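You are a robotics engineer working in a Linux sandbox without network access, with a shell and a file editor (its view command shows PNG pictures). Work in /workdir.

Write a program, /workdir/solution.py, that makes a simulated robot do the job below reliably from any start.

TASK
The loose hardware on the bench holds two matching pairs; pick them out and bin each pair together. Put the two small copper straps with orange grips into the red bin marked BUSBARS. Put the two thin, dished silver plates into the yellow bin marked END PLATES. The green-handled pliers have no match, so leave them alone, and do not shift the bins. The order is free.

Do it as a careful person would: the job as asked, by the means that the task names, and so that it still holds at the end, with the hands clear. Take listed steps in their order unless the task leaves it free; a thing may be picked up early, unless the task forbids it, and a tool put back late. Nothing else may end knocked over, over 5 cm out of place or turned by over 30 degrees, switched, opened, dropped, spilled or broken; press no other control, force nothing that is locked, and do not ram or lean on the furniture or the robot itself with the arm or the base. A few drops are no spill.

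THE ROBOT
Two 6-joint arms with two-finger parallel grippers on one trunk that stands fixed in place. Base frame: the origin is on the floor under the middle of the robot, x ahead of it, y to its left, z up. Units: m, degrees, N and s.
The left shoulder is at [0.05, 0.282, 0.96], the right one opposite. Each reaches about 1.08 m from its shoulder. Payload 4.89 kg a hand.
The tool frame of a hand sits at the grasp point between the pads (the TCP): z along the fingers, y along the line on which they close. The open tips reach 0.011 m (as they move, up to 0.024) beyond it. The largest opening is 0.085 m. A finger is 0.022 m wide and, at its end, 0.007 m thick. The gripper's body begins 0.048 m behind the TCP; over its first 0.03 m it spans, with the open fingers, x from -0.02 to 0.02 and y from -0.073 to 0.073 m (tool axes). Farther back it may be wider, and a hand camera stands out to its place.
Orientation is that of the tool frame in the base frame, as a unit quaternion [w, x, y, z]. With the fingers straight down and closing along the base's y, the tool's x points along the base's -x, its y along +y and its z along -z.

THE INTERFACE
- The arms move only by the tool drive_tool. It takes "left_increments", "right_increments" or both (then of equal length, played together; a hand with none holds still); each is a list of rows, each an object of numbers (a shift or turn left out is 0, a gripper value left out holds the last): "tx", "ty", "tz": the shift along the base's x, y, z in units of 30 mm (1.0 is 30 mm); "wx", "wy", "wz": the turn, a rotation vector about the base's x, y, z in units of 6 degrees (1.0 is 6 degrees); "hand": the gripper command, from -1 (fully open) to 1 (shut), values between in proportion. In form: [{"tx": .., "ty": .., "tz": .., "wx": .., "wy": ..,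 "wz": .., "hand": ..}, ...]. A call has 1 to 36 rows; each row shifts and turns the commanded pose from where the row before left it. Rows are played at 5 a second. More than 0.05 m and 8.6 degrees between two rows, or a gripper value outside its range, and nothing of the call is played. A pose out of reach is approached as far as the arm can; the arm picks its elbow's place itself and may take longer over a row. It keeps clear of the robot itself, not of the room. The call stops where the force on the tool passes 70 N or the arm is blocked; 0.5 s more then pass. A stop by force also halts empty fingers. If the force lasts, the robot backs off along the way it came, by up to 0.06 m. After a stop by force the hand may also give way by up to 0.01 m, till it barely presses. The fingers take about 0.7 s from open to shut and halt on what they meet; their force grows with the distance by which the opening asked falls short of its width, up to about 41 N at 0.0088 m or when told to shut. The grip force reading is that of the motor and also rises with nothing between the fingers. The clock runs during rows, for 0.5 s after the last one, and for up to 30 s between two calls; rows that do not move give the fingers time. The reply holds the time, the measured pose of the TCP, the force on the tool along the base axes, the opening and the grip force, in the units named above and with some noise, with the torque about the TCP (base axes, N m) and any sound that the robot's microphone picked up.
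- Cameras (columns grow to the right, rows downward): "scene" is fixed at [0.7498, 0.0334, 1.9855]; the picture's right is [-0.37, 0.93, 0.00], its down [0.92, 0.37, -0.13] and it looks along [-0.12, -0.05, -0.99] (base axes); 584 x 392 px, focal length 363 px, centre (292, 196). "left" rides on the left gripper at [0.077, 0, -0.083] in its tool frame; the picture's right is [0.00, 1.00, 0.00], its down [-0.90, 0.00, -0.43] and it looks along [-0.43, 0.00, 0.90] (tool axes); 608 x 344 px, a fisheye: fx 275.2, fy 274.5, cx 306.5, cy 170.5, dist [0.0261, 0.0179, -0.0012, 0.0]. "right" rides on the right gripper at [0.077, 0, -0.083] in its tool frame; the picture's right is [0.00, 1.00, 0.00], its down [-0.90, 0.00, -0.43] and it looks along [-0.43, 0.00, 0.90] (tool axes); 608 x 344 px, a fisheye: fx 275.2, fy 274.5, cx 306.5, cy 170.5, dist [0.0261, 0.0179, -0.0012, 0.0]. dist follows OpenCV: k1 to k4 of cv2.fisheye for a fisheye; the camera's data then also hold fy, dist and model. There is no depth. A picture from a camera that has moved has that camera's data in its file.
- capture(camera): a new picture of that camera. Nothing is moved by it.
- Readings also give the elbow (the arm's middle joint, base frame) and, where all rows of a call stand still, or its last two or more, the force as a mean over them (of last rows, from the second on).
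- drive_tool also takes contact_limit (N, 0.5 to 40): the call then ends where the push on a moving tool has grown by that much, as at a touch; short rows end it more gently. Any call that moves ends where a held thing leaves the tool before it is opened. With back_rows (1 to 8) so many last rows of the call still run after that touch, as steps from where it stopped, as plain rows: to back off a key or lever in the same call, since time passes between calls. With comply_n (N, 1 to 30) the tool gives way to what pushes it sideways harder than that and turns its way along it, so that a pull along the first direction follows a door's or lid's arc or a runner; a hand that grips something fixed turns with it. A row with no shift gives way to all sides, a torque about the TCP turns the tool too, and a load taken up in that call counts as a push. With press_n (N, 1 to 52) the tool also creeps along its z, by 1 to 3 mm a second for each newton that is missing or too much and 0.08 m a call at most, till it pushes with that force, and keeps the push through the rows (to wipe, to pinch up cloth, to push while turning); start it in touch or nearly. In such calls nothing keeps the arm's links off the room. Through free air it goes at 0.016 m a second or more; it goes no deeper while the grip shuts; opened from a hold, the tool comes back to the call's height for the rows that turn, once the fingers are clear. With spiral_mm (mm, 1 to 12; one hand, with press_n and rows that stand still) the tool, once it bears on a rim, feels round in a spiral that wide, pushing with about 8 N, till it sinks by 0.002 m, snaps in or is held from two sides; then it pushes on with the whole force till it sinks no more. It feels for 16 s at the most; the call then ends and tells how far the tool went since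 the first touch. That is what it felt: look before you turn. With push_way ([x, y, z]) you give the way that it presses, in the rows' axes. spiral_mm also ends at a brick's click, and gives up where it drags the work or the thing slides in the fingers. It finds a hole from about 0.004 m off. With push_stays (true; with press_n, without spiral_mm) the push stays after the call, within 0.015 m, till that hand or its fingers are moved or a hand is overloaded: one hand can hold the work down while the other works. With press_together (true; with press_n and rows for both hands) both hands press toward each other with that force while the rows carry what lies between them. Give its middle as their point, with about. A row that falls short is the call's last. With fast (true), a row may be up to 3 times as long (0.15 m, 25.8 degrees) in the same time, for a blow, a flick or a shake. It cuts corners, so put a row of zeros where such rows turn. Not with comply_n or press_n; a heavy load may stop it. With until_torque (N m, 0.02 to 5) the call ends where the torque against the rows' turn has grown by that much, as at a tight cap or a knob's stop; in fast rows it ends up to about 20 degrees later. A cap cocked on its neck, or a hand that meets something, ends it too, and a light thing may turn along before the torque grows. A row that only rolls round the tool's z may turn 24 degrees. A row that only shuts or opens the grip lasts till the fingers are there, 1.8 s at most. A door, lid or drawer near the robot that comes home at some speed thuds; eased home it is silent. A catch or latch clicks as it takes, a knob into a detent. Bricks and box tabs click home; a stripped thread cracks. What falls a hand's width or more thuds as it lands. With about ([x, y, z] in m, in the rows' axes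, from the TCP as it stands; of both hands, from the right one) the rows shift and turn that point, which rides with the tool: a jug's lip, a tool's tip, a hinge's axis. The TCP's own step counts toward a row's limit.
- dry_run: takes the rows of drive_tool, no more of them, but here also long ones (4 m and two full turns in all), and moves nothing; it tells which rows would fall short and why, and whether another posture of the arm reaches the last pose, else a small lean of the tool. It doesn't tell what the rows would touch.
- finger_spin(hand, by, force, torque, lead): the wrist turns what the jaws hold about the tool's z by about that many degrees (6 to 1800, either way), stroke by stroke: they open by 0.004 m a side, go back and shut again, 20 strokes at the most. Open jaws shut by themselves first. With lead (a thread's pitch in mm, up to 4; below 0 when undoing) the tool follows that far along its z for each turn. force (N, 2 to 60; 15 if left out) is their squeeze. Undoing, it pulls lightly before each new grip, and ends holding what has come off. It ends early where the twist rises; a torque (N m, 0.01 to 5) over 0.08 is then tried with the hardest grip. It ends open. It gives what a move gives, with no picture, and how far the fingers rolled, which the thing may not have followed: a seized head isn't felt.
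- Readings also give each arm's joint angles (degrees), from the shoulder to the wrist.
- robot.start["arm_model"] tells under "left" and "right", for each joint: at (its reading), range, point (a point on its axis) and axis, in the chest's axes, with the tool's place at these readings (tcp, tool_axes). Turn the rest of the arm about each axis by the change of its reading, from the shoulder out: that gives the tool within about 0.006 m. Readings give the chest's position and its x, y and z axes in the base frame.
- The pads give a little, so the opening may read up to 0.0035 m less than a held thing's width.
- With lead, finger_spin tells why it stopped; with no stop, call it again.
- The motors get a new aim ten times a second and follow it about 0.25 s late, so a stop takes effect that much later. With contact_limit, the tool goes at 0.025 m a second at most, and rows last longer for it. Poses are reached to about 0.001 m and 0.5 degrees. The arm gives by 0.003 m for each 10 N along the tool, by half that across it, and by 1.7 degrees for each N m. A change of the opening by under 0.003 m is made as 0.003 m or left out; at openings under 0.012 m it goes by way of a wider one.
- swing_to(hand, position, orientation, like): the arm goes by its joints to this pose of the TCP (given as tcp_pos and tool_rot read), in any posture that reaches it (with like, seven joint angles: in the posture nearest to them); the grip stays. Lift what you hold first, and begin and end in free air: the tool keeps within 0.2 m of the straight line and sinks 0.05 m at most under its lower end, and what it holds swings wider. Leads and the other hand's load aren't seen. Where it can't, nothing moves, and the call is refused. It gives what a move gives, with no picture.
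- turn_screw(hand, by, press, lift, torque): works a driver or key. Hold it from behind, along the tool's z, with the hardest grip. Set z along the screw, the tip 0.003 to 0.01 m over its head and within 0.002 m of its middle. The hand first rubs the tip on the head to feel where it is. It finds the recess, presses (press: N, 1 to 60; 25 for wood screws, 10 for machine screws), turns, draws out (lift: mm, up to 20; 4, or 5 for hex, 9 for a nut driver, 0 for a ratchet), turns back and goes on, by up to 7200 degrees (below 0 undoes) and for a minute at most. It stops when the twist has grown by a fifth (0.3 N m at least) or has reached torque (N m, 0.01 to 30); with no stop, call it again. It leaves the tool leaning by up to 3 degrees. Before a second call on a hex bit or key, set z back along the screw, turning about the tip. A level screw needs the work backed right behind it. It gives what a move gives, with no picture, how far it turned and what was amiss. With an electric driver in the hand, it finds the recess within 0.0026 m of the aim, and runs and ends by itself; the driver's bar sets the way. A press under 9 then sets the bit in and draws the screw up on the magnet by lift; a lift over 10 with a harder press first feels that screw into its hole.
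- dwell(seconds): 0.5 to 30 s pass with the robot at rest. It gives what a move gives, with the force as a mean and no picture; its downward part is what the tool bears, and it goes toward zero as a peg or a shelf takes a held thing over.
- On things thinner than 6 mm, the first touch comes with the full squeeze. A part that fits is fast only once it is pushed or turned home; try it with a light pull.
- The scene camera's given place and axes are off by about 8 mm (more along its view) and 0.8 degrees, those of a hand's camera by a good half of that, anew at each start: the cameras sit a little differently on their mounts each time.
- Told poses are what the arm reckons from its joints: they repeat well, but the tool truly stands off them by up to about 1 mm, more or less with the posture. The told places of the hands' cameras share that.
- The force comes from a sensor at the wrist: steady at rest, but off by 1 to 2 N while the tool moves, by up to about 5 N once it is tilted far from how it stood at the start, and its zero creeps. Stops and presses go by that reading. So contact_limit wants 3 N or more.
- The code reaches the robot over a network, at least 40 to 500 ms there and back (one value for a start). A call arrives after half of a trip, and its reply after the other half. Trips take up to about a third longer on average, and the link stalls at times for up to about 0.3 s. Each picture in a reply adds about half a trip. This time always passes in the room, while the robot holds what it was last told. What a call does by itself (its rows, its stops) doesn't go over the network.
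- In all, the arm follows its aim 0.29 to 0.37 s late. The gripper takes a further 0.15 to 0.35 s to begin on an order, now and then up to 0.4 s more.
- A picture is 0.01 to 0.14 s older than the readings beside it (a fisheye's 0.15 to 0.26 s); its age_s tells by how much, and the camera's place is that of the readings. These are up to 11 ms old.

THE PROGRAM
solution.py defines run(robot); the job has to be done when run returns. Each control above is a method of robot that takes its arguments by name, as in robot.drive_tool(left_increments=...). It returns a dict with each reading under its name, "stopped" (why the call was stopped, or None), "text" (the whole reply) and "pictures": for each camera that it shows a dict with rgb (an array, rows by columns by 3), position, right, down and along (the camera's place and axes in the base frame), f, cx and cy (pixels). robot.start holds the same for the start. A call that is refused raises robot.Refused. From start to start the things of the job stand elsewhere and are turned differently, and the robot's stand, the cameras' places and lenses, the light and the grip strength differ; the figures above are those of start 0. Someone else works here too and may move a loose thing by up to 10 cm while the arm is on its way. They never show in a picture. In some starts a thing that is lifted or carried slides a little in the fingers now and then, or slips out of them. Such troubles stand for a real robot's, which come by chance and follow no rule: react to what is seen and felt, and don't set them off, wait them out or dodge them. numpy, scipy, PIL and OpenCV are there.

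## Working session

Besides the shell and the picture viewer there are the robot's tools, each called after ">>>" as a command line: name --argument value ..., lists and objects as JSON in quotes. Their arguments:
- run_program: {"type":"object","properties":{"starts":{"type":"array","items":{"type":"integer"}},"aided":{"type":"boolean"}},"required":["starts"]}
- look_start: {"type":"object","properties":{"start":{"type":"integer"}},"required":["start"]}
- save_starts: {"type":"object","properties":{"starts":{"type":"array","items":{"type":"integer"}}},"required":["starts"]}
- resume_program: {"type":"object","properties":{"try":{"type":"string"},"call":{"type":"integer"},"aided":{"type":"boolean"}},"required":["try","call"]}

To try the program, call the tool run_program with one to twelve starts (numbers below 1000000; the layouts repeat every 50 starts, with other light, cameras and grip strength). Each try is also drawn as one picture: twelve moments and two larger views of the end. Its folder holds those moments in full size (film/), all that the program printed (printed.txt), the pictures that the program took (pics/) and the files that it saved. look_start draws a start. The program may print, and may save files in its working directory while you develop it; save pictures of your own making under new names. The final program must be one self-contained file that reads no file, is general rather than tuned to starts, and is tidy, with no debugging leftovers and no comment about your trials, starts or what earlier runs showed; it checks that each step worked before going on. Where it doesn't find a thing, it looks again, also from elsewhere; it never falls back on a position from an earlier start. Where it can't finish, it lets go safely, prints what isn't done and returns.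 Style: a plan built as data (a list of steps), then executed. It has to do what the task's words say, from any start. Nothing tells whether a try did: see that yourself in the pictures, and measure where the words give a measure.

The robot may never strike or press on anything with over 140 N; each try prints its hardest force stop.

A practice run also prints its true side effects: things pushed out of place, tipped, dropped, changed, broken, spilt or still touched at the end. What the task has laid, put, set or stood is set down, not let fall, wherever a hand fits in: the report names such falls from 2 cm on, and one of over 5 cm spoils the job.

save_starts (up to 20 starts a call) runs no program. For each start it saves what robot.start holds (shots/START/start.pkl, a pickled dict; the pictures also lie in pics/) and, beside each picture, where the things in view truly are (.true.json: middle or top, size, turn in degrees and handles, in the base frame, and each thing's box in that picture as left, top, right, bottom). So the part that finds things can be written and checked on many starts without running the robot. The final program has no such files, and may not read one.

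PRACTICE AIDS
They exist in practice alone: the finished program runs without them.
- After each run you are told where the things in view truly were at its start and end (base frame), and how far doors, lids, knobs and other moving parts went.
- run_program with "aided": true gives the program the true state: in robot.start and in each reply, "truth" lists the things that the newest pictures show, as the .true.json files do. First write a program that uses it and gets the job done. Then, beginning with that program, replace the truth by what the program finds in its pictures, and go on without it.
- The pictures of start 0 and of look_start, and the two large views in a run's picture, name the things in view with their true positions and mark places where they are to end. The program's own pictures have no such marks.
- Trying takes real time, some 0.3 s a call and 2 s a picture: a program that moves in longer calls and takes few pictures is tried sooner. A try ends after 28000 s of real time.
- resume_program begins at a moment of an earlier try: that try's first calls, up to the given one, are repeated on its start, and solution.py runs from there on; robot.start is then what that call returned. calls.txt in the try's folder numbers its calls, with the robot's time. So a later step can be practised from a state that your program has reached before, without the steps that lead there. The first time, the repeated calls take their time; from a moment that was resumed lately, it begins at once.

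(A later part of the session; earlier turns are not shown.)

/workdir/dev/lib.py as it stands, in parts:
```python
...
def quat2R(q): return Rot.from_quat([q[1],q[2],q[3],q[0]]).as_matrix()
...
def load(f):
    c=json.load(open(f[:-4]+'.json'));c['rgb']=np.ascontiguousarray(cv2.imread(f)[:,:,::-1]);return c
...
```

View /workdir/dev/z.png

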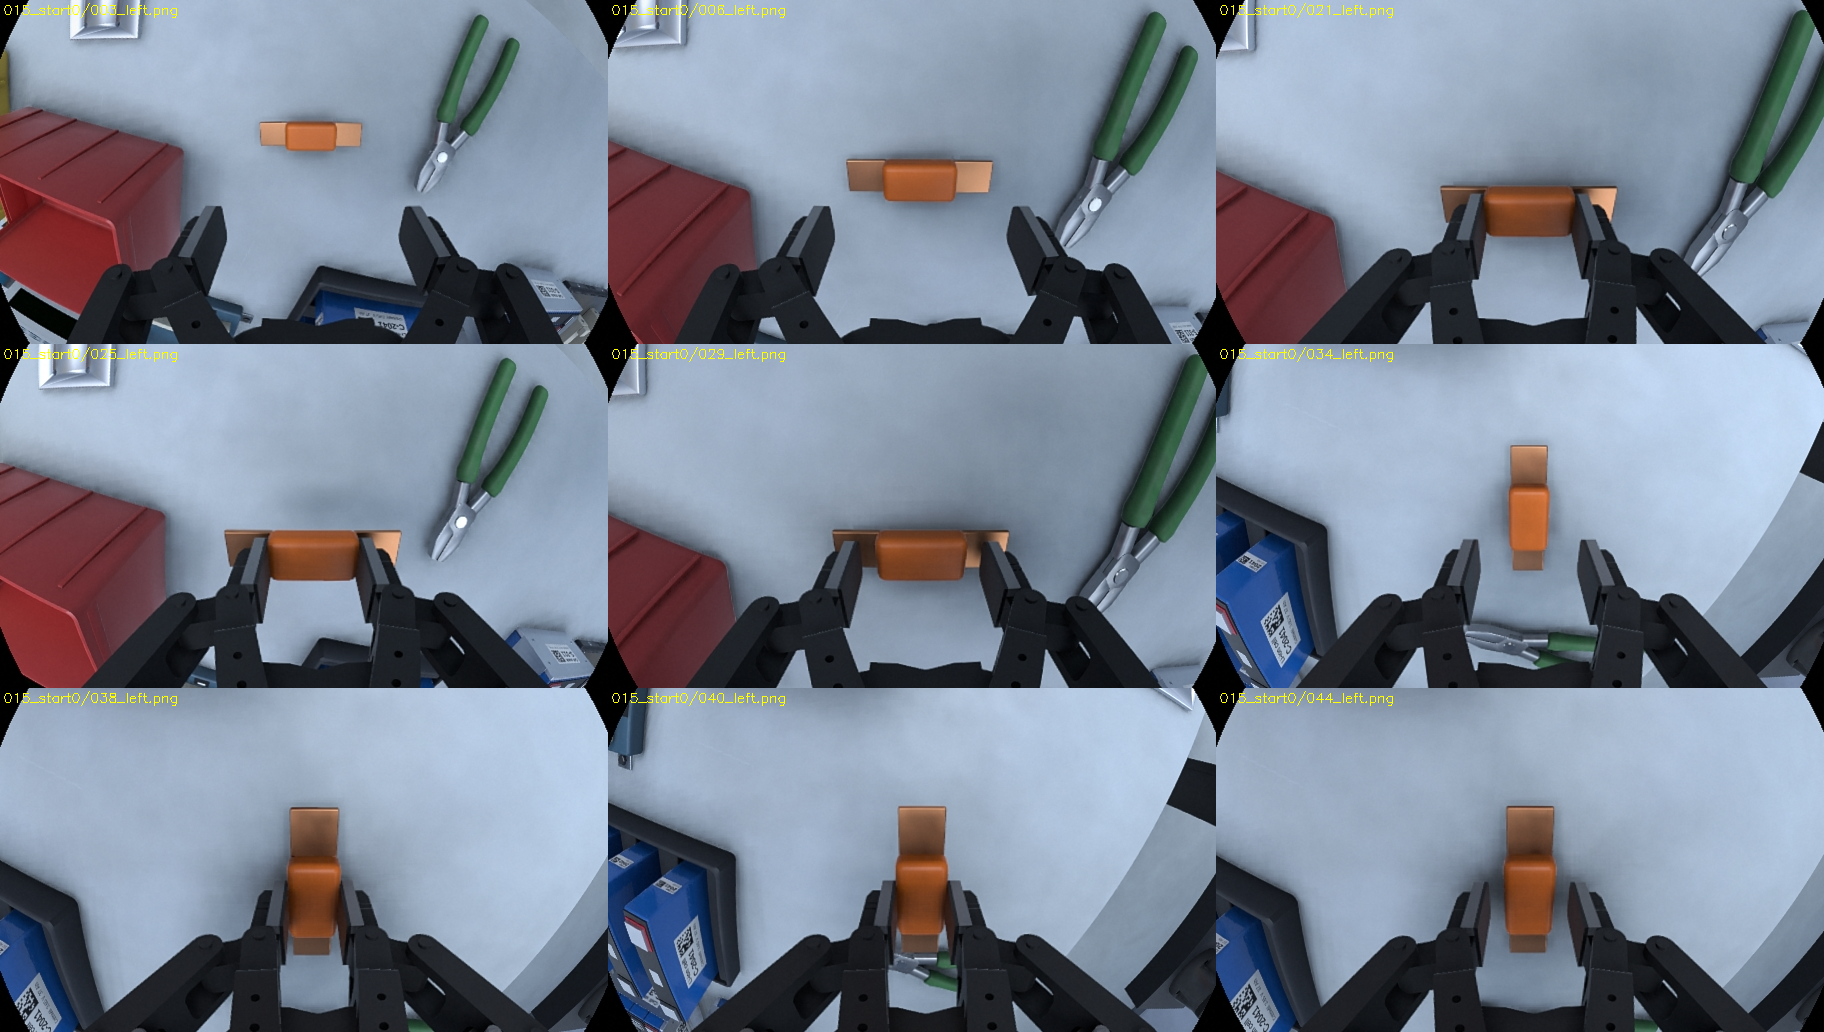

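```bash
cd /workdir; ls; ls dev; cat dev/lib.py; echo ------; cat solution.py | tail -80
```

```text
dev
pics
runs
shots
solution.py
start0
lib.py
m0.png
m1.png
m2.png
m3.png
mont.py
sheet.py
z.png
z2.png
import numpy as np, cv2, pickle, json
from scipy.spatial.transform import Rotation as Rot
def quat2R(q): return Rot.from_quat([q[1],q[2],q[3],q[0]]).as_matrix()
def R2quat(R):
    q=Rot.from_matrix(R).as_quat(); return [float(q[3]),float(q[0]),float(q[1]),float(q[2])]
DOWN=np.diag([-1.,1,-1])
def Rz(d): return Rot.from_euler('z',d,degrees=True).as_matrix()
def Ry(d): return Rot.from_euler('y',d,degrees=True).as_matrix()
def Rx(d): return Rot.from_euler('x',d,degrees=True).as_matrix()
class Arm:
    def __init__(s,robot,side):
        s.r=robot;s.side=side;s.last=robot.start;s.sync(robot.start)
    def sync(s,rep):
        s.last=rep
        s.p=np.array(rep[s.side+'_tcp_pos']);s.R=quat2R(rep[s.side+'_tool_rot'])
    def rows(s,p,R,step=0.04,turn=7.5,hand=None):
        d=np.array(p)-s.p; w=Rot.from_matrix(R@s.R.T).as_rotvec(degrees=True)
        n=max(1,int(np.ceil(max(np.linalg.norm(d)/step,np.linalg.norm(w)/turn))))
        row=dict(zip(['tx','ty','tz','wx','wy','wz'],map(float,list(d/n/0.03)+list(w/n/6))))
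        if hand is not None: row['hand']=hand
        return [dict(row) for _ in range(n)]
    def go(s,p,R=None,step=0.04,turn=7.5,hand=None,**kw):
        R=s.R if R is None else R
        rows=s.rows(p,R,step,turn,hand)
        for i in range(0,len(rows),36):
            rep=s.r.drive_tool(**{s.side+'_increments':rows[i:i+36]},**kw); s.sync(rep)
            if rep['stopped']: break
        return rep
    def grip(s,h):
        rep=s.r.drive_tool(**{s.side+'_increments':[{'hand':h}]}); s.sync(rep); return rep
    def show(s,tag=''):
        l=s.last;k=s.side
        print(tag,'t',l['t'],'p',l[k+'_tcp_pos'],'F',l[k+'_ft_force'],'T',l[k+'_wrist_torque'],'w',l[k+'_gripper_width'],'gf',l[k+'_finger_force'],'j',l[k+'_joint angles'],'stop',l['stopped'])
    def cam(s,pos,R):
        return s.go(np.array(pos)-R@np.array([0.077,0,-0.083]),R)
def axang(a,t):
    K=np.array([[0,-a[2],a[1]],[a[2],0,-a[0]],[-a[1],a[0],0]])
    return np.eye(3)+np.sin(t)*K+(1-np.cos(t))*K@K
class Kin:
    def __init__(s,start,side):
        m=start['arm_model'][side]; k=[0,1,3,4,5,6]
        C=np.array(start['chest axes']).T; o=np.array(start['chest position'])
        s.q0=np.array(m['at'])[k]; s.rng=np.array(m['range'])[k]
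        s.pt=np.array(m['point'])[k]@C.T+o; s.ax=np.array(m['axis'])[k]@C.T; s.ax/=np.linalg.norm(s.ax,axis=1)[:,None]
        s.tcp=C@np.array(m['tcp'])+o; s.R0=C@np.array(m['tool_axes']).T
    def fk(s,q):
        R=np.eye(3);t=np.zeros(3);P=[];A=[]
        for i in range(6):
            P.append(R@s.pt[i]+t);A.append(R@s.ax[i])
            Ri=axang(s.ax[i],np.radians(q[i]-s.q0[i]))
            t=t+R@(s.pt[i]-Ri@s.pt[i]);R=R@Ri
        return R@s.tcp+t,R@s.R0,np.array(P),np.array(A)
    def ik(s,p,R,q):
        q=np.array(q,float)
        for it in range(100):
            pp,RR,P,A=s.fk(q)
            e=np.r_[p-pp,0.3*Rot.from_matrix(R@RR.T).as_rotvec()]
            if np.linalg.norm(e)<1e-4: return q
            J=np.vstack([np.cross(A,pp-P).T,0.3*A.T])
            d=np.degrees(J.T@np.linalg.solve(J@J.T+1e-4*np.eye(6),e))
            q=np.clip(q+d/max(1,np.abs(d).max()/15),s.rng[:,0],s.rng[:,1])
        return None
def frame(z,x):
    z=np.array(z,float);z/=np.linalg.norm(z);x=np.array(x,float);x-=z*(x@z);x/=np.linalg.norm(x)
    return np.c_[x,np.cross(z,x),z]
def project(c,P):
    d=np.asarray(P,float)-np.array(c['position'])
    x=d@np.array(c['right']);y=d@np.array(c['down']);z=d@np.array(c['along'])
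    if c.get('model')=='fisheye':
        r=np.hypot(x,y);th=np.arctan2(r,z);k=c['dist'];t2=th*th
        s=th*(1+t2*(k[0]+t2*(k[1]+t2*(k[2]+t2*k[3]))))/np.maximum(r,1e-9)
        return np.stack([c['cx']+c['f']*x*s,c['cy']+c['fy']*y*s],-1)
    return np.stack([c['cx']+c['f']*x/z,c['cy']+c['f']*y/z],-1)
def load(f):
    c=json.load(open(f[:-4]+'.json'));c['rgb']=np.ascontiguousarray(cv2.imread(f)[:,:,::-1]);return c
def plane(c,o,u,v,ur,vr,res,grid=0.01,gam=1):
    a=np.arange(ur[0],ur[1],res);b=np.arange(vr[0],vr[1],res)
    P=np.array(o)+a[None,:,None]*np.array(u)+b[:,None,None]*np.array(v)
    m=project(c,P).astype(np.float32)
    im=cv2.remap(c['rgb'],m[...,0],m[...,1],cv2.INTER_CUBIC)
    im=(255*(im/255.)**gam).astype(np.uint8)
    if grid:
        ov=im.copy()
        for g in np.arange(np.ceil(ur[0]/grid),ur[1]/grid):
            x=int(round((g*grid-ur[0])/res));cv2.line(ov,(x,0),(x,9999),(255,0,0) if g%5==0 else (0,255,0),1)
            if g%2==0: cv2.putText(im,str(int(round(g*grid*1000))),(x-10,12),0,.35,(255,255,0),1);cv2.putText(ov,str(int(round(g*grid*1000))),(x-10,12),0,.35,(255,255,0),1)
        for g in np.arange(np.ceil(vr[0]/grid),vr[1]/grid):
            y=int(round((g*grid-vr[0])/res));cv2.line(ov,(0,y),(9999,y),(255,0,0) if g%5==0 else (0,255,0),1)
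            if g%2==0: cv2.putText(im,str(int(round(g*grid*1000))),(0,y+4),0,.35,(255,255,0),1);cv2.putText(ov,str(int(round(g*grid*1000))),(0,y+4),0,.35,(255,255,0),1)
        im=cv2.addWeighted(im,.7,ov,.3,0)
    return im
def level(psi,cam,pitch=0):
    z=Rz(psi)@Ry(pitch)@[1,0,0]; return frame(z,Rz(psi)@[0,cam,0])
def tip(w): return 0.0237-0.0568+np.sqrt(0.0572**2-(w/2-0.0068)**2)
def cmd(w): return 1-2*w/0.0853
def jq(A): return np.array(A.last[A.side+'_joint angles'])[[0,1,3,4,5,6]]
def jgo(A,K,p,R,seed=None,**kw):
    q0=jq(A);q=K.ik(np.array(p),R,q0 if seed is None else seed);assert q is not None
    n=2
    while True:
        ps=[(A.p,A.R)]+[K.fk(q0+(q-q0)*t)[:2] for t in np.linspace(0,1,n+1)[1:]]
        d=[(b[0]-a[0],Rot.from_matrix(b[1]@a[1].T).as_rotvec(degrees=True)) for a,b in zip(ps,ps[1:])]
        if max(max(np.linalg.norm(a)/.04,np.linalg.norm(b)/7.5) for a,b in d)<=1: break
        n+=1
    rows=[dict(zip(['tx','ty','tz','wx','wy','wz'],map(float,list(a/.03)+list(b/6)))) for a,b in d]
    for i in range(0,n,36):
        A.sync(A.r.drive_tool(**{A.side+'_increments':rows[i:i+36]},**kw))
    A.go(p,R)
def truth(robot,name,cam='scene'):
    r=robot.capture(camera=cam)
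    for t in r['truth']:
        if t['name'] in name: print('   ',t['name'],t['centre'],t['yaw'],t['tilt'],t['foot_top_z'])
------
    def ik(s,p,R,q):
        q=np.array(q,float)
        for it in range(100):
            pp,RR,P,A=s.fk(q)
            e=np.r_[p-pp,0.3*Rot.from_matrix(R@RR.T).as_rotvec()]
            if np.linalg.norm(e)<1e-4: return q
            J=np.vstack([np.cross(A,pp-P).T,0.3*A.T])
            d=np.degrees(J.T@np.linalg.solve(J@J.T+1e-4*np.eye(6),e))
            q=np.clip(q+d/max(1,np.abs(d).max()/15),s.rng[:,0],s.rng[:,1])
        return None
def frame(z,x):
    z=np.array(z,float);z/=np.linalg.norm(z);x=np.array(x,float);x-=z*(x@z);x/=np.linalg.norm(x)
    return np.c_[x,np.cross(z,x),z]
def project(c,P):
    d=np.asarray(P,float)-np.array(c['position'])
    x=d@np.array(c['right']);y=d@np.array(c['down']);z=d@np.array(c['along'])
    if c.get('model')=='fisheye':
        r=np.hypot(x,y);th=np.arctan2(r,z);k=c['dist'];t2=th*th
        s=th*(1+t2*(k[0]+t2*(k[1]+t2*(k[2]+t2*k[3]))))/np.maximum(r,1e-9)
        return np.stack([c['cx']+c['f']*x*s,c['cy']+c['fy']*y*s],-1)
    return np.stack([c['cx']+c['f']*x/z,c['cy']+c['f']*y/z],-1)
def load(f):
    c=json.load(open(f[:-4]+'.json'));c['rgb']=np.ascontiguousarray(cv2.imread(f)[:,:,::-1]);return c
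def plane(c,o,u,v,ur,vr,res,grid=0.01,gam=1):
    a=np.arange(ur[0],ur[1],res);b=np.arange(vr[0],vr[1],res)
    P=np.array(o)+a[None,:,None]*np.array(u)+b[:,None,None]*np.array(v)
    m=project(c,P).astype(np.float32)
    im=cv2.remap(c['rgb'],m[...,0],m[...,1],cv2.INTER_CUBIC)
    im=(255*(im/255.)**gam).astype(np.uint8)
    if grid:
        ov=im.copy()
        for g in np.arange(np.ceil(ur[0]/grid),ur[1]/grid):
            x=int(round((g*grid-ur[0])/res));cv2.line(ov,(x,0),(x,9999),(255,0,0) if g%5==0 else (0,255,0),1)
            if g%2==0: cv2.putText(im,str(int(round(g*grid*1000))),(x-10,12),0,.35,(255,255,0),1);cv2.putText(ov,str(int(round(g*grid*1000))),(x-10,12),0,.35,(255,255,0),1)
        for g in np.arange(np.ceil(vr[0]/grid),vr[1]/grid):
            y=int(round((g*grid-vr[0])/res));cv2.line(ov,(0,y),(9999,y),(255,0,0) if g%5==0 else (0,255,0),1)
            if g%2==0: cv2.putText(im,str(int(round(g*grid*1000))),(0,y+4),0,.35,(255,255,0),1);cv2.putText(ov,str(int(round(g*grid*1000))),(0,y+4),0,.35,(255,255,0),1)
        im=cv2.addWeighted(im,.7,ov,.3,0)
    return im
def level(psi,cam,pitch=0):
    z=Rz(psi)@Ry(pitch)@[1,0,0]; return frame(z,Rz(psi)@[0,cam,0])
def tip(w): return 0.0237-0.0568+np.sqrt(0.0572**2-(w/2-0.0068)**2)
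def cmd(w): return 1-2*w/0.0853
def jq(A): return np.array(A.last[A.side+'_joint angles'])[[0,1,3,4,5,6]]
def jgo(A,K,p,R,seed=None,**kw):
    q0=jq(A);q=K.ik(np.array(p),R,q0 if seed is None else seed);assert q is not None
    n=2
    while True:
        ps=[(A.p,A.R)]+[K.fk(q0+(q-q0)*t)[:2] for t in np.linspace(0,1,n+1)[1:]]
        d=[(b[0]-a[0],Rot.from_matrix(b[1]@a[1].T).as_rotvec(degrees=True)) for a,b in zip(ps,ps[1:])]
        if max(max(np.linalg.norm(a)/.04,np.linalg.norm(b)/7.5) for a,b in d)<=1: break
        n+=1
    rows=[dict(zip(['tx','ty','tz','wx','wy','wz'],map(float,list(a/.03)+list(b/6)))) for a,b in d]
    for i in range(0,n,36):
        A.sync(A.r.drive_tool(**{A.side+'_increments':rows[i:i+36]},**kw))
    A.go(p,R)
def truth(robot,name,cam='scene'):
    r=robot.capture(camera=cam)
    for t in r['truth']:
        if t['name'] in name: print('   ',t['name'],t['centre'],t['yaw'],t['tilt'],t['foot_top_z'])
def tr(robot):
    r=robot.capture(camera='left')
    t=[t for t in r['truth'] if t['centre'][1]>0.2 and t['name'] in 'copper busbar'][0]
    print('     ',t['centre'],t['yaw'],t['tilt'],t['foot_top_z'])
def run(robot):
    A=Arm(robot,'left');K=Kin(robot.start,'left')
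    c=np.array([0.795,0.319,0.86]);R=Rz(20)@DOWN;u=Rz(110)@[1,0,0]
    jgo(A,K,c+[0,0,0.14],R);tr(robot);A.go(c+[0,0,0.06]);tr(robot);A.grip(1)
    for o in [0,0.037]:
        A.go(c+u*o+[0,0,0.045],R)
        A.go(c+u*o+[0,0,0.02],R,step=0.002,contact_limit=4);print(o,A.p[2]-0.0237-0.86)
        A.go(c+u*o+[0,0,0.05],R)
    A.go(c+[0,0,0.06],R);A.grip(cmd(0.065));A.go(c+[0,0,tip(0.045)+0.005],R,step=0.005);A.show();A.grip(1);A.show();tr(robot)
    A.sync(robot.dwell(seconds=1));A.show()
    A.go(c+[0,0,0.1]);A.sync(robot.dwell(seconds=1));A.show();tr(robot)
    A.go(c+[0,0,tip(0.045)+0.005],R,step=0.01);A.grip(cmd(0.06));tr(robot);A.go(c+[0,0,0.07])
    R=Rz(110)@DOWN
    A.go(c+[0,0,0.07],R);A.grip(cmd(0.05));tr(robot);A.go(c+[0,0,tip(0.025)+0.004],R,step=0.005);A.show();A.grip(1);A.show();tr(robot)
    A.go(c+[0,0,0.1]);A.show();tr(robot)
    A.go(c+[0,0,tip(0.025)+0.004],R,step=0.01);A.grip(cmd(0.04));tr(robot);A.go(c+[0,0,0.07])
```

```bash
cd /workdir; cat dev/sheet.py; cat dev/mont.py; ls runs; ls shots; cat shots/0/pics/000_scene.true.json | head -120
```

```text
import sys,cv2,numpy as np,glob
out=sys.argv[1];cols=int(sys.argv[2]);sc=float(sys.argv[3]);fs=sys.argv[4:]
ims=[]
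for f in fs:
    im=cv2.imread(f); im=cv2.resize(im,None,fx=sc,fy=sc,interpolation=cv2.INTER_CUBIC if sc>1 else cv2.INTER_AREA)
    cv2.putText(im,'/'.join(f.split('/')[-3::2]),(3,14),0,.45,(0,255,255),1);ims.append(im)
H=max(i.shape[0] for i in ims);W=max(i.shape[1] for i in ims)
rows=-(-len(ims)//cols)
S=np.zeros((rows*H,cols*W,3),np.uint8)
for k,i in enumerate(ims): S[k//cols*H:k//cols*H+i.shape[0],k%cols*W:k%cols*W+i.shape[1]]=i
cv2.imwrite(out,S)
import pickle,cv2,numpy as np,sys,json
ims=[]
for s in range(20):
    d=pickle.load(open(f'shots/{s}/start.pkl','rb'))
    im=d['pictures']['scene']['rgb'].copy()
    im=np.ascontiguousarray(im)
    cv2.putText(im,str(s),(5,25),0,1,(255,255,0),2)
    ims.append(im)
    p=d['pictures']['scene']
    print(s,im.shape,p['position'],p['along'],p['right'],p['f'],d['left_tcp_pos'],d['right_tcp_pos'],d['chest position'])
    seen={}
    for c in ['scene','left','right']:
        for t in json.load(open(f'shots/{s}/pics/000_{c}.true.json'))['things']:
            seen.setdefault((t['name'],tuple(t['centre']),tuple(t['size']),t['yaw']),[]).append(c[0])
    for k in sorted(seen): print('   ',k,''.join(seen[k]))
for j in range(0,20,6):
    L=ims[j:j+6]
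    while len(L)<6: L.append(np.zeros_like(L[0]))
    cv2.imwrite(f'dev/m{j//6}.png',np.vstack([np.hstack(L[:3]),np.hstack(L[3:])])[:,:,::-1])
002_start0
003_start0
004_start0
005_start0
006_start0
007_start0
008_start0
009_start0
010_start0
013_start0
014_start0
015_start0
0
1
10
100
101
102
103
104
105
106
107
108
109
11
110
111
112
113
114
115
116
117
118
119
12
13
14
15
16
17
18
19
2
3
4
5
50
51
52
53
54
55
56
57
58
59
6
60
61
62
63
64
65
66
67
68
69
7
8
9
{"time_s": 0.0, "things": [{"name": "copper busbar", "centre": [0.795, 0.319, 0.867], "size": [0.09, 0.025, 0.014], "yaw": 110.0, "tilt": 0, "foot_top_z": [0.86, 0.874], "box": [359, 287, 389, 296]}, {"name": "parts bin", "centre": [0.929, 0.102, 0.922], "size": [0.15, 0.235, 0.125], "yaw": 4.0, "tilt": 0, "foot_top_z": [0.86, 0.985], "handles": [[0.938, -0.012, 0.925]], "box": [240, 271, 340, 355]}, {"name": "copper busbar", "centre": [0.624, -0.133, 0.867], "size": [0.09, 0.025, 0.014], "yaw": -110.0, "tilt": 0, "foot_top_z": [0.86, 0.874], "box": [245, 172, 271, 195]}, {"name": "end plate", "centre": [0.695, 0.086, 0.863], "size": [0.148, 0.088, 0.006], "yaw": -169.0, "tilt": 0, "foot_top_z": [0.86, 0.866], "box": [296, 205, 333, 258]}, {"name": "parts bin", "centre": [0.92, -0.131, 0.922], "size": [0.15, 0.235, 0.125], "yaw": -90.0, "tilt": 0, "foot_top_z": [0.86, 0.985], "handles": [[0.806, -0.131, 0.925]], "box": [169, 227, 256, 329]}, {"name": "end plate", "centre": [0.754, -0.321, 0.863], "size": [0.148, 0.088, 0.006], "yaw": -103.0, "tilt": 0, "foot_top_z": [0.86, 0.866], "box": [159, 174, 213, 224]}]}
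```

```bash
cd /workdir; python dev/sheet.py dev/z.png 3 1.0 shots/{0,1,3,6,11,13,15,16,18}/pics/000_scene.png; python dev/mont.py | grep -v '^   ' | cut -c1-260
```

```text
0 (392, 584, 3) [0.7498 0.0334 1.9855] [-0.1226 -0.049  -0.9912] [-0.3709  0.9287  0.    ] 363.1 [0.4994, 0.2543, 1.2275] [0.3571, -0.1524, 1.27] [-0.0002, -0.0001, 0.9599]
1 (392, 584, 3) [ 0.8774 -0.1161  1.9712] [-0.2342 -0.038  -0.9714] [-0.1601  0.9871  0.    ] 431.6 [0.3775, 0.0892, 1.2872] [0.4238, -0.2128, 1.2444] [0.0, -0.0001, 0.9598]
2 (392, 584, 3) [0.6101 0.0954 1.9545] [-0.003  -0.0796 -0.9968] [-0.9993  0.0371  0.    ] 497.4 [0.4152, 0.2296, 1.267] [0.3711, -0.1126, 1.3012] [0.0, -0.0, 0.9599]
3 (392, 584, 3) [7.213e-01 2.000e-04 2.004e+00] [-0.2131 -0.148  -0.9658] [-0.5706  0.8212  0.    ] 488.0 [0.3838, 0.0525, 1.2192] [0.3789, -0.2856, 1.2956] [-0.0001, -0.0, 0.9599]
4 (392, 584, 3) [ 0.6036 -0.2846  1.9606] [ 0.0751  0.2941 -0.9528] [ 0.9689 -0.2475  0.    ] 403.5 [0.3633, 0.1364, 1.2945] [0.3548, -0.1568, 1.2816] [0.0, -0.0, 0.9599]
5 (392, 584, 3) [ 0.8643 -0.0852  1.955 ] [-0.2279  0.0244 -0.9734] [0.1065 0.9943 0.    ] 360.1 [0.3765, 0.0941, 1.2651] [0.3553, -0.1546, 1.2951] [-0.0001, -0.0, 0.96]
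6 (392, 584, 3) [0.8022 0.2577 2.0126] [-0.2159 -0.2717 -0.9379] [-0.7829  0.6222  0.    ] 486.4 [0.4363, 0.1861, 1.2447] [0.372, -0.11, 1.2863] [-0.0001, 0.0, 0.9599]
7 (392, 584, 3) [ 0.9481 -0.3246  1.9291] [-0.3031  0.149  -0.9412] [0.4412 0.8974 0.    ] 380.0 [0.4542, 0.1357, 1.2085] [0.4613, -0.3187, 1.2472] [-0.0001, -0.0, 0.9601]
8 (392, 584, 3) [0.8222 0.0842 1.9493] [-0.2151 -0.0822 -0.9731] [-0.3568  0.9342  0.    ] 401.1 [0.3462, 0.1744, 1.3028] [0.3731, -0.1056, 1.2497] [0.0, 0.0002, 0.9599]
9 (392, 584, 3) [0.8555 0.1126 1.9438] [-0.1935 -0.1311 -0.9723] [-0.561   0.8278  0.    ] 402.5 [0.4338, 0.1905, 1.2462] [0.4559, -0.1331, 1.201] [0.0001, -0.0, 0.96]
10 (392, 584, 3) [0.8209 0.0358 1.9713] [-0.1775  0.0217 -0.9839] [0.1216 0.9926 0.    ] 391.6 [0.4115, 0.2357, 1.2895] [0.3684, -0.1211, 1.2784] [0.0001, 0.0, 0.9601]
11 (392, 584, 3) [ 0.8307 -0.0495  2.0156] [-0.2     0.1523 -0.9679] [0.6057 0.7957 0.    ] 355.9 [0.4327, 0.3562, 1.2599] [0.472, -0.0444, 1.1759] [0.0, -0.0001, 0.96]
12 (392, 584, 3) [ 0.7184 -0.0807  1.9738] [-0.0711  0.0842 -0.9939] [0.7641 0.645  0.    ] 338.3 [0.5228, 0.203, 1.1976] [0.3568, -0.1525, 1.2743] [0.0001, 0.0001, 0.9601]
13 (392, 584, 3) [ 0.7529 -0.0356  1.927 ] [-0.1486  0.0621 -0.9869] [0.3857 0.9226 0.    ] 347.0 [0.3649, 0.1315, 1.2984] [0.3522, -0.1631, 1.2789] [-0.0001, 0.0001, 0.96]
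14 (392, 584, 3) [0.6326 0.2441 1.9553] [ 0.0269 -0.2361 -0.9714] [-0.9935 -0.1134  0.    ] 382.8 [0.4958, 0.2613, 1.2188] [0.3686, -0.1196, 1.2726] [-0.0002, -0.0002, 0.9599]
15 (392, 584, 3) [1.0387e+00 1.6000e-03 1.9153e+00] [-0.3816  0.0961 -0.9193] [0.2442 0.9697 0.    ] 397.9 [0.4153, 0.2293, 1.2558] [0.3822, -0.068, 1.2874] [-0.0001, 0.0001, 0.96]
16 (392, 584, 3) [ 0.6886 -0.5831  1.992 ] [-0.0351  0.2916 -0.9559] [0.9929 0.1194 0.    ] 366.0 [0.3874, 0.0147, 1.2549] [0.4988, -0.567, 1.2008] [0.0001, 0.0, 0.96]
17 (392, 584, 3) [0.6269 0.0551 1.9501] [ 0.0602 -0.0702 -0.9957] [-0.7589 -0.6511  0.    ] 354.4 [0.3726, 0.1072, 1.2373] [0.5019, -0.2495, 1.2343] [-0.0, 0.0, 0.9599]
18 (392, 584, 3) [ 1.01   -0.2356  1.9203] [-0.3164  0.1784 -0.9317] [0.4911 0.8711 0.    ] 349.9 [0.4362, 0.1863, 1.2295] [0.45, -0.1485, 1.2255] [0.0002, 0.0002, 0.9599]
19 (392, 584, 3) [ 0.8351 -0.1977  1.975 ] [-0.1903  0.1312 -0.9729] [0.5675 0.8234 0.    ] 316.0 [0.3666, 0.126, 1.2958] [0.3389, -0.1886, 1.3034] [-0.0001, 0.0, 0.96]
```

View /workdir/dev/z.png

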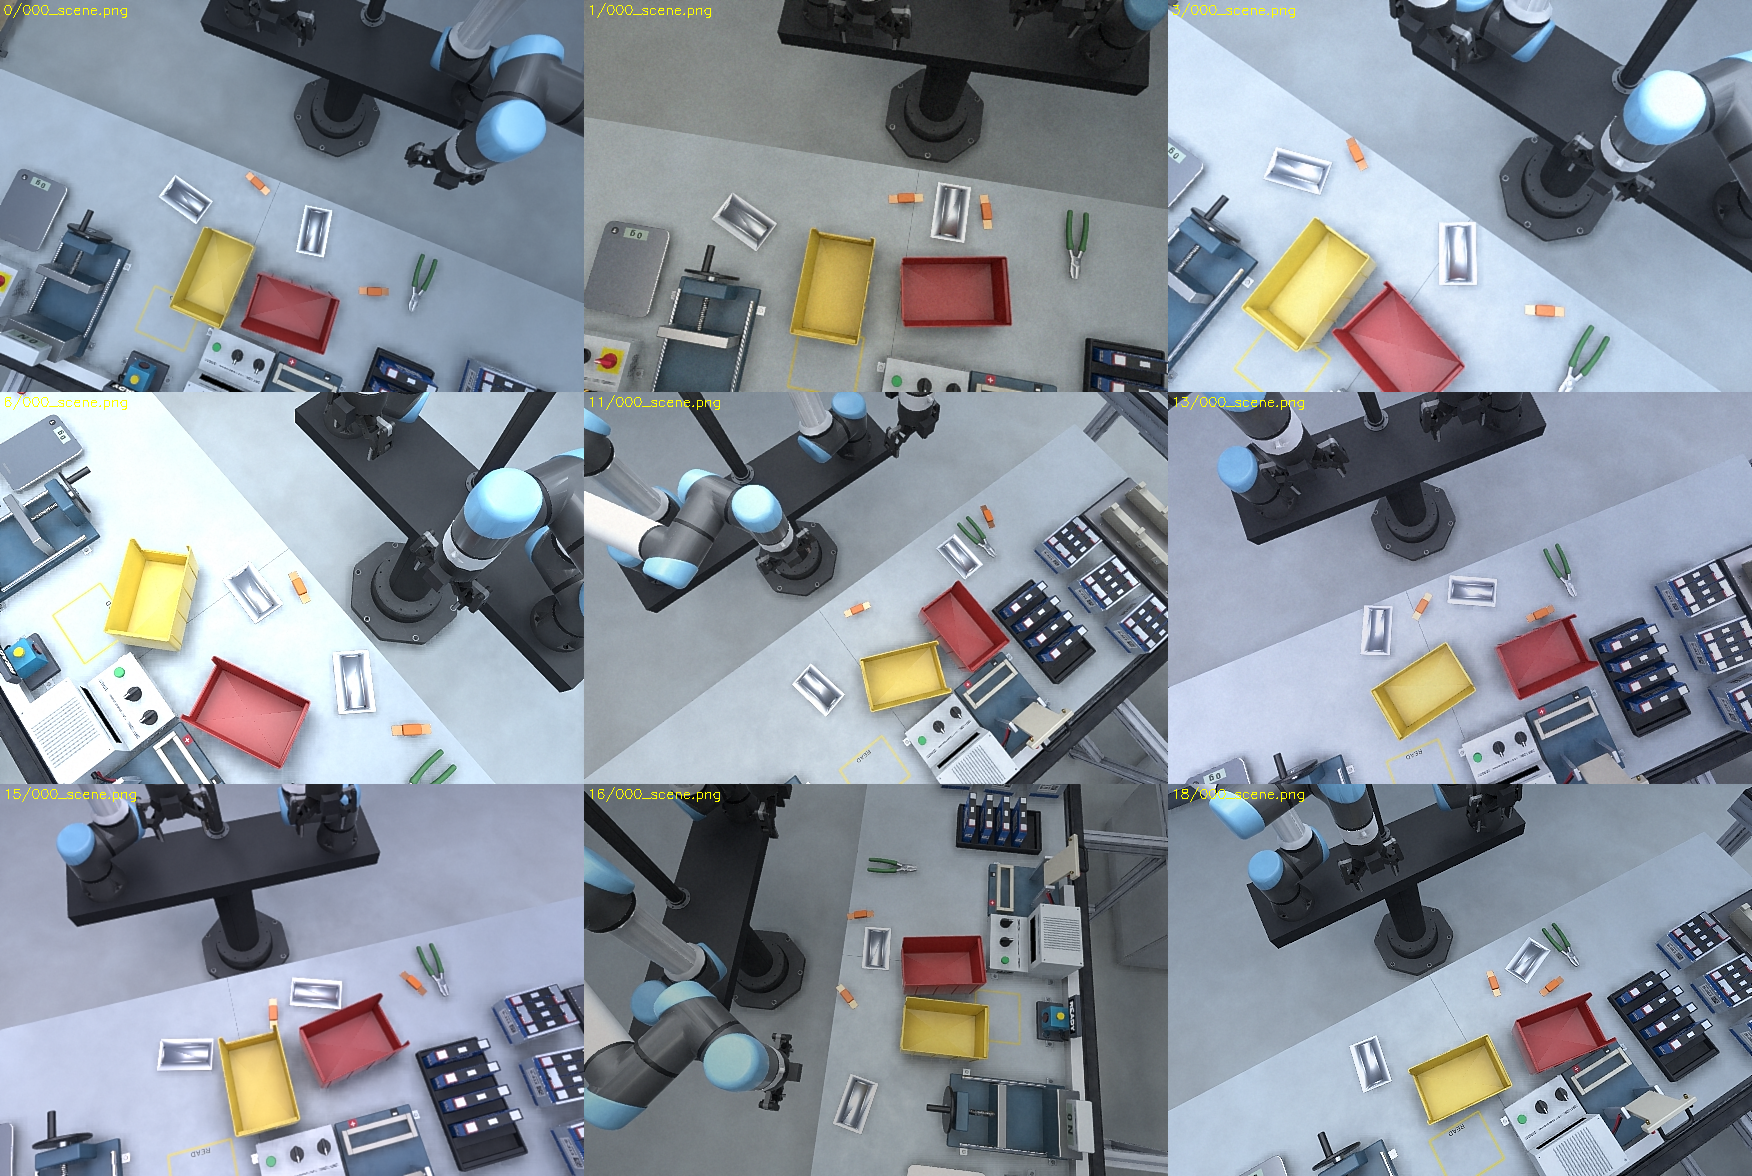

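```bash
cd /workdir; cat > dev/t1.py <<'E'
import sys; sys.path.insert(0,'dev')
from lib import *
for s in list(range(6))+[50,100,51]:
    d=pickle.load(open(f'shots/{s}/start.pkl','rb'))
    for side in ['left','right']:
        c=d['pictures'][side];R=quat2R(d[side+'_tool_rot']);p=np.array(d[side+'_tcp_pos'])
        print(s,side,np.round(R.T@(np.array(c['position'])-p),4),np.round(R.T@np.array(c['along']),3),c['f'],c['cx'],c['cy'],c['rgb'].shape,c['dist'])
    print('   scene',d['pictures']['scene']['position'],d['pictures']['scene']['rgb'].shape)
E
python dev/t1.py; python dev/sheet.py dev/z.png 3 1.0 shots/{0,12,17}/pics/000_left.png shots/{7,16,9}/pics/000_right.png shots/{6,1,11}/pics/000_left.png
```

```text
0 left [ 0.0765  0.0002 -0.0829] [-0.43   0.     0.903] 275.2 306.5 170.5 (344, 608, 3) [ 0.0261  0.0179 -0.0012  0.    ]
0 right [ 0.0762 -0.0007 -0.0836] [-0.43  -0.001  0.903] 275.2 306.5 170.5 (344, 608, 3) [ 0.0261  0.0179 -0.0012  0.    ]
   scene [0.7498 0.0334 1.9855] (392, 584, 3)
1 left [ 0.077   0.0004 -0.0831] [-0.43  -0.     0.903] 275.2 306.5 170.5 (344, 608, 3) [ 0.0261  0.0179 -0.0012  0.    ]
1 right [ 0.0765  0.0007 -0.0833] [-0.43   0.     0.903] 275.2 306.5 170.5 (344, 608, 3) [ 0.0261  0.0179 -0.0012  0.    ]
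   scene [ 0.8774 -0.1161  1.9712] (392, 584, 3)
2 left [ 0.0766 -0.0003 -0.0829] [-0.43   0.     0.903] 275.2 306.5 170.5 (344, 608, 3) [ 0.0261  0.0179 -0.0012  0.    ]
2 right [ 0.0766 -0.0012 -0.0837] [-0.43   0.     0.903] 275.2 306.5 170.5 (344, 608, 3) [ 0.0261  0.0179 -0.0012  0.    ]
   scene [0.6101 0.0954 1.9545] (392, 584, 3)
3 left [ 0.0773 -0.0001 -0.0829] [-0.434  0.001  0.901] 275.2 306.5 170.5 (344, 608, 3) [ 0.0261  0.0179 -0.0012  0.    ]
3 right [ 0.078   0.0003 -0.0834] [-0.432  0.001  0.902] 275.2 306.5 170.5 (344, 608, 3) [ 0.0261  0.0179 -0.0012  0.    ]
   scene [7.213e-01 2.000e-04 2.004e+00] (392, 584, 3)
4 left [ 0.0767 -0.0004 -0.083 ] [-0.431 -0.     0.902] 275.2 306.5 170.5 (344, 608, 3) [ 0.0261  0.0179 -0.0012  0.    ]
4 right [ 0.0772 -0.0007 -0.0833] [-0.431 -0.     0.903] 275.2 306.5 170.5 (344, 608, 3) [ 0.0261  0.0179 -0.0012  0.    ]
   scene [ 0.6036 -0.2846  1.9606] (392, 584, 3)
5 left [ 0.0773  0.0002 -0.0833] [-0.429  0.002  0.903] 275.2 306.5 170.5 (344, 608, 3) [ 0.0261  0.0179 -0.0012  0.    ]
5 right [ 0.0775  0.001  -0.0832] [-0.43   0.001  0.903] 275.2 306.5 170.5 (344, 608, 3) [ 0.0261  0.0179 -0.0012  0.    ]
   scene [ 0.8643 -0.0852  1.955 ] (392, 584, 3)
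50 left [ 0.0768 -0.0006 -0.0831] [-0.428 -0.     0.904] 275.2 306.5 170.5 (344, 608, 3) [ 0.0261  0.0179 -0.0012  0.    ]
50 right [ 0.0779 -0.0007 -0.0836] [-0.428 -0.     0.904] 275.2 306.5 170.5 (344, 608, 3) [ 0.0261  0.0179 -0.0012  0.    ]
   scene [0.9082 0.1352 1.9497] (392, 584, 3)
100 left [ 0.0762  0.0003 -0.083 ] [-0.43  -0.     0.903] 275.2 306.5 170.5 (344, 608, 3) [ 0.0261  0.0179 -0.0012  0.    ]
100 right [ 0.0757  0.0004 -0.0832] [-0.431  0.     0.903] 275.2 306.5 170.5 (344, 608, 3) [ 0.0261  0.0179 -0.0012  0.    ]
   scene [0.903  0.2781 1.9126] (392, 584, 3)
51 left [ 0.0763  0.0006 -0.0831] [-0.43  -0.     0.903] 275.2 306.5 170.5 (344, 608, 3) [ 0.0261  0.0179 -0.0012  0.    ]
51 right [ 0.076   0.0004 -0.0836] [-0.43   0.001  0.903] 275.2 306.5 170.5 (344, 608, 3) [ 0.0261  0.0179 -0.0012  0.    ]
   scene [ 0.9238 -0.3615  1.9495] (392, 584, 3)
```

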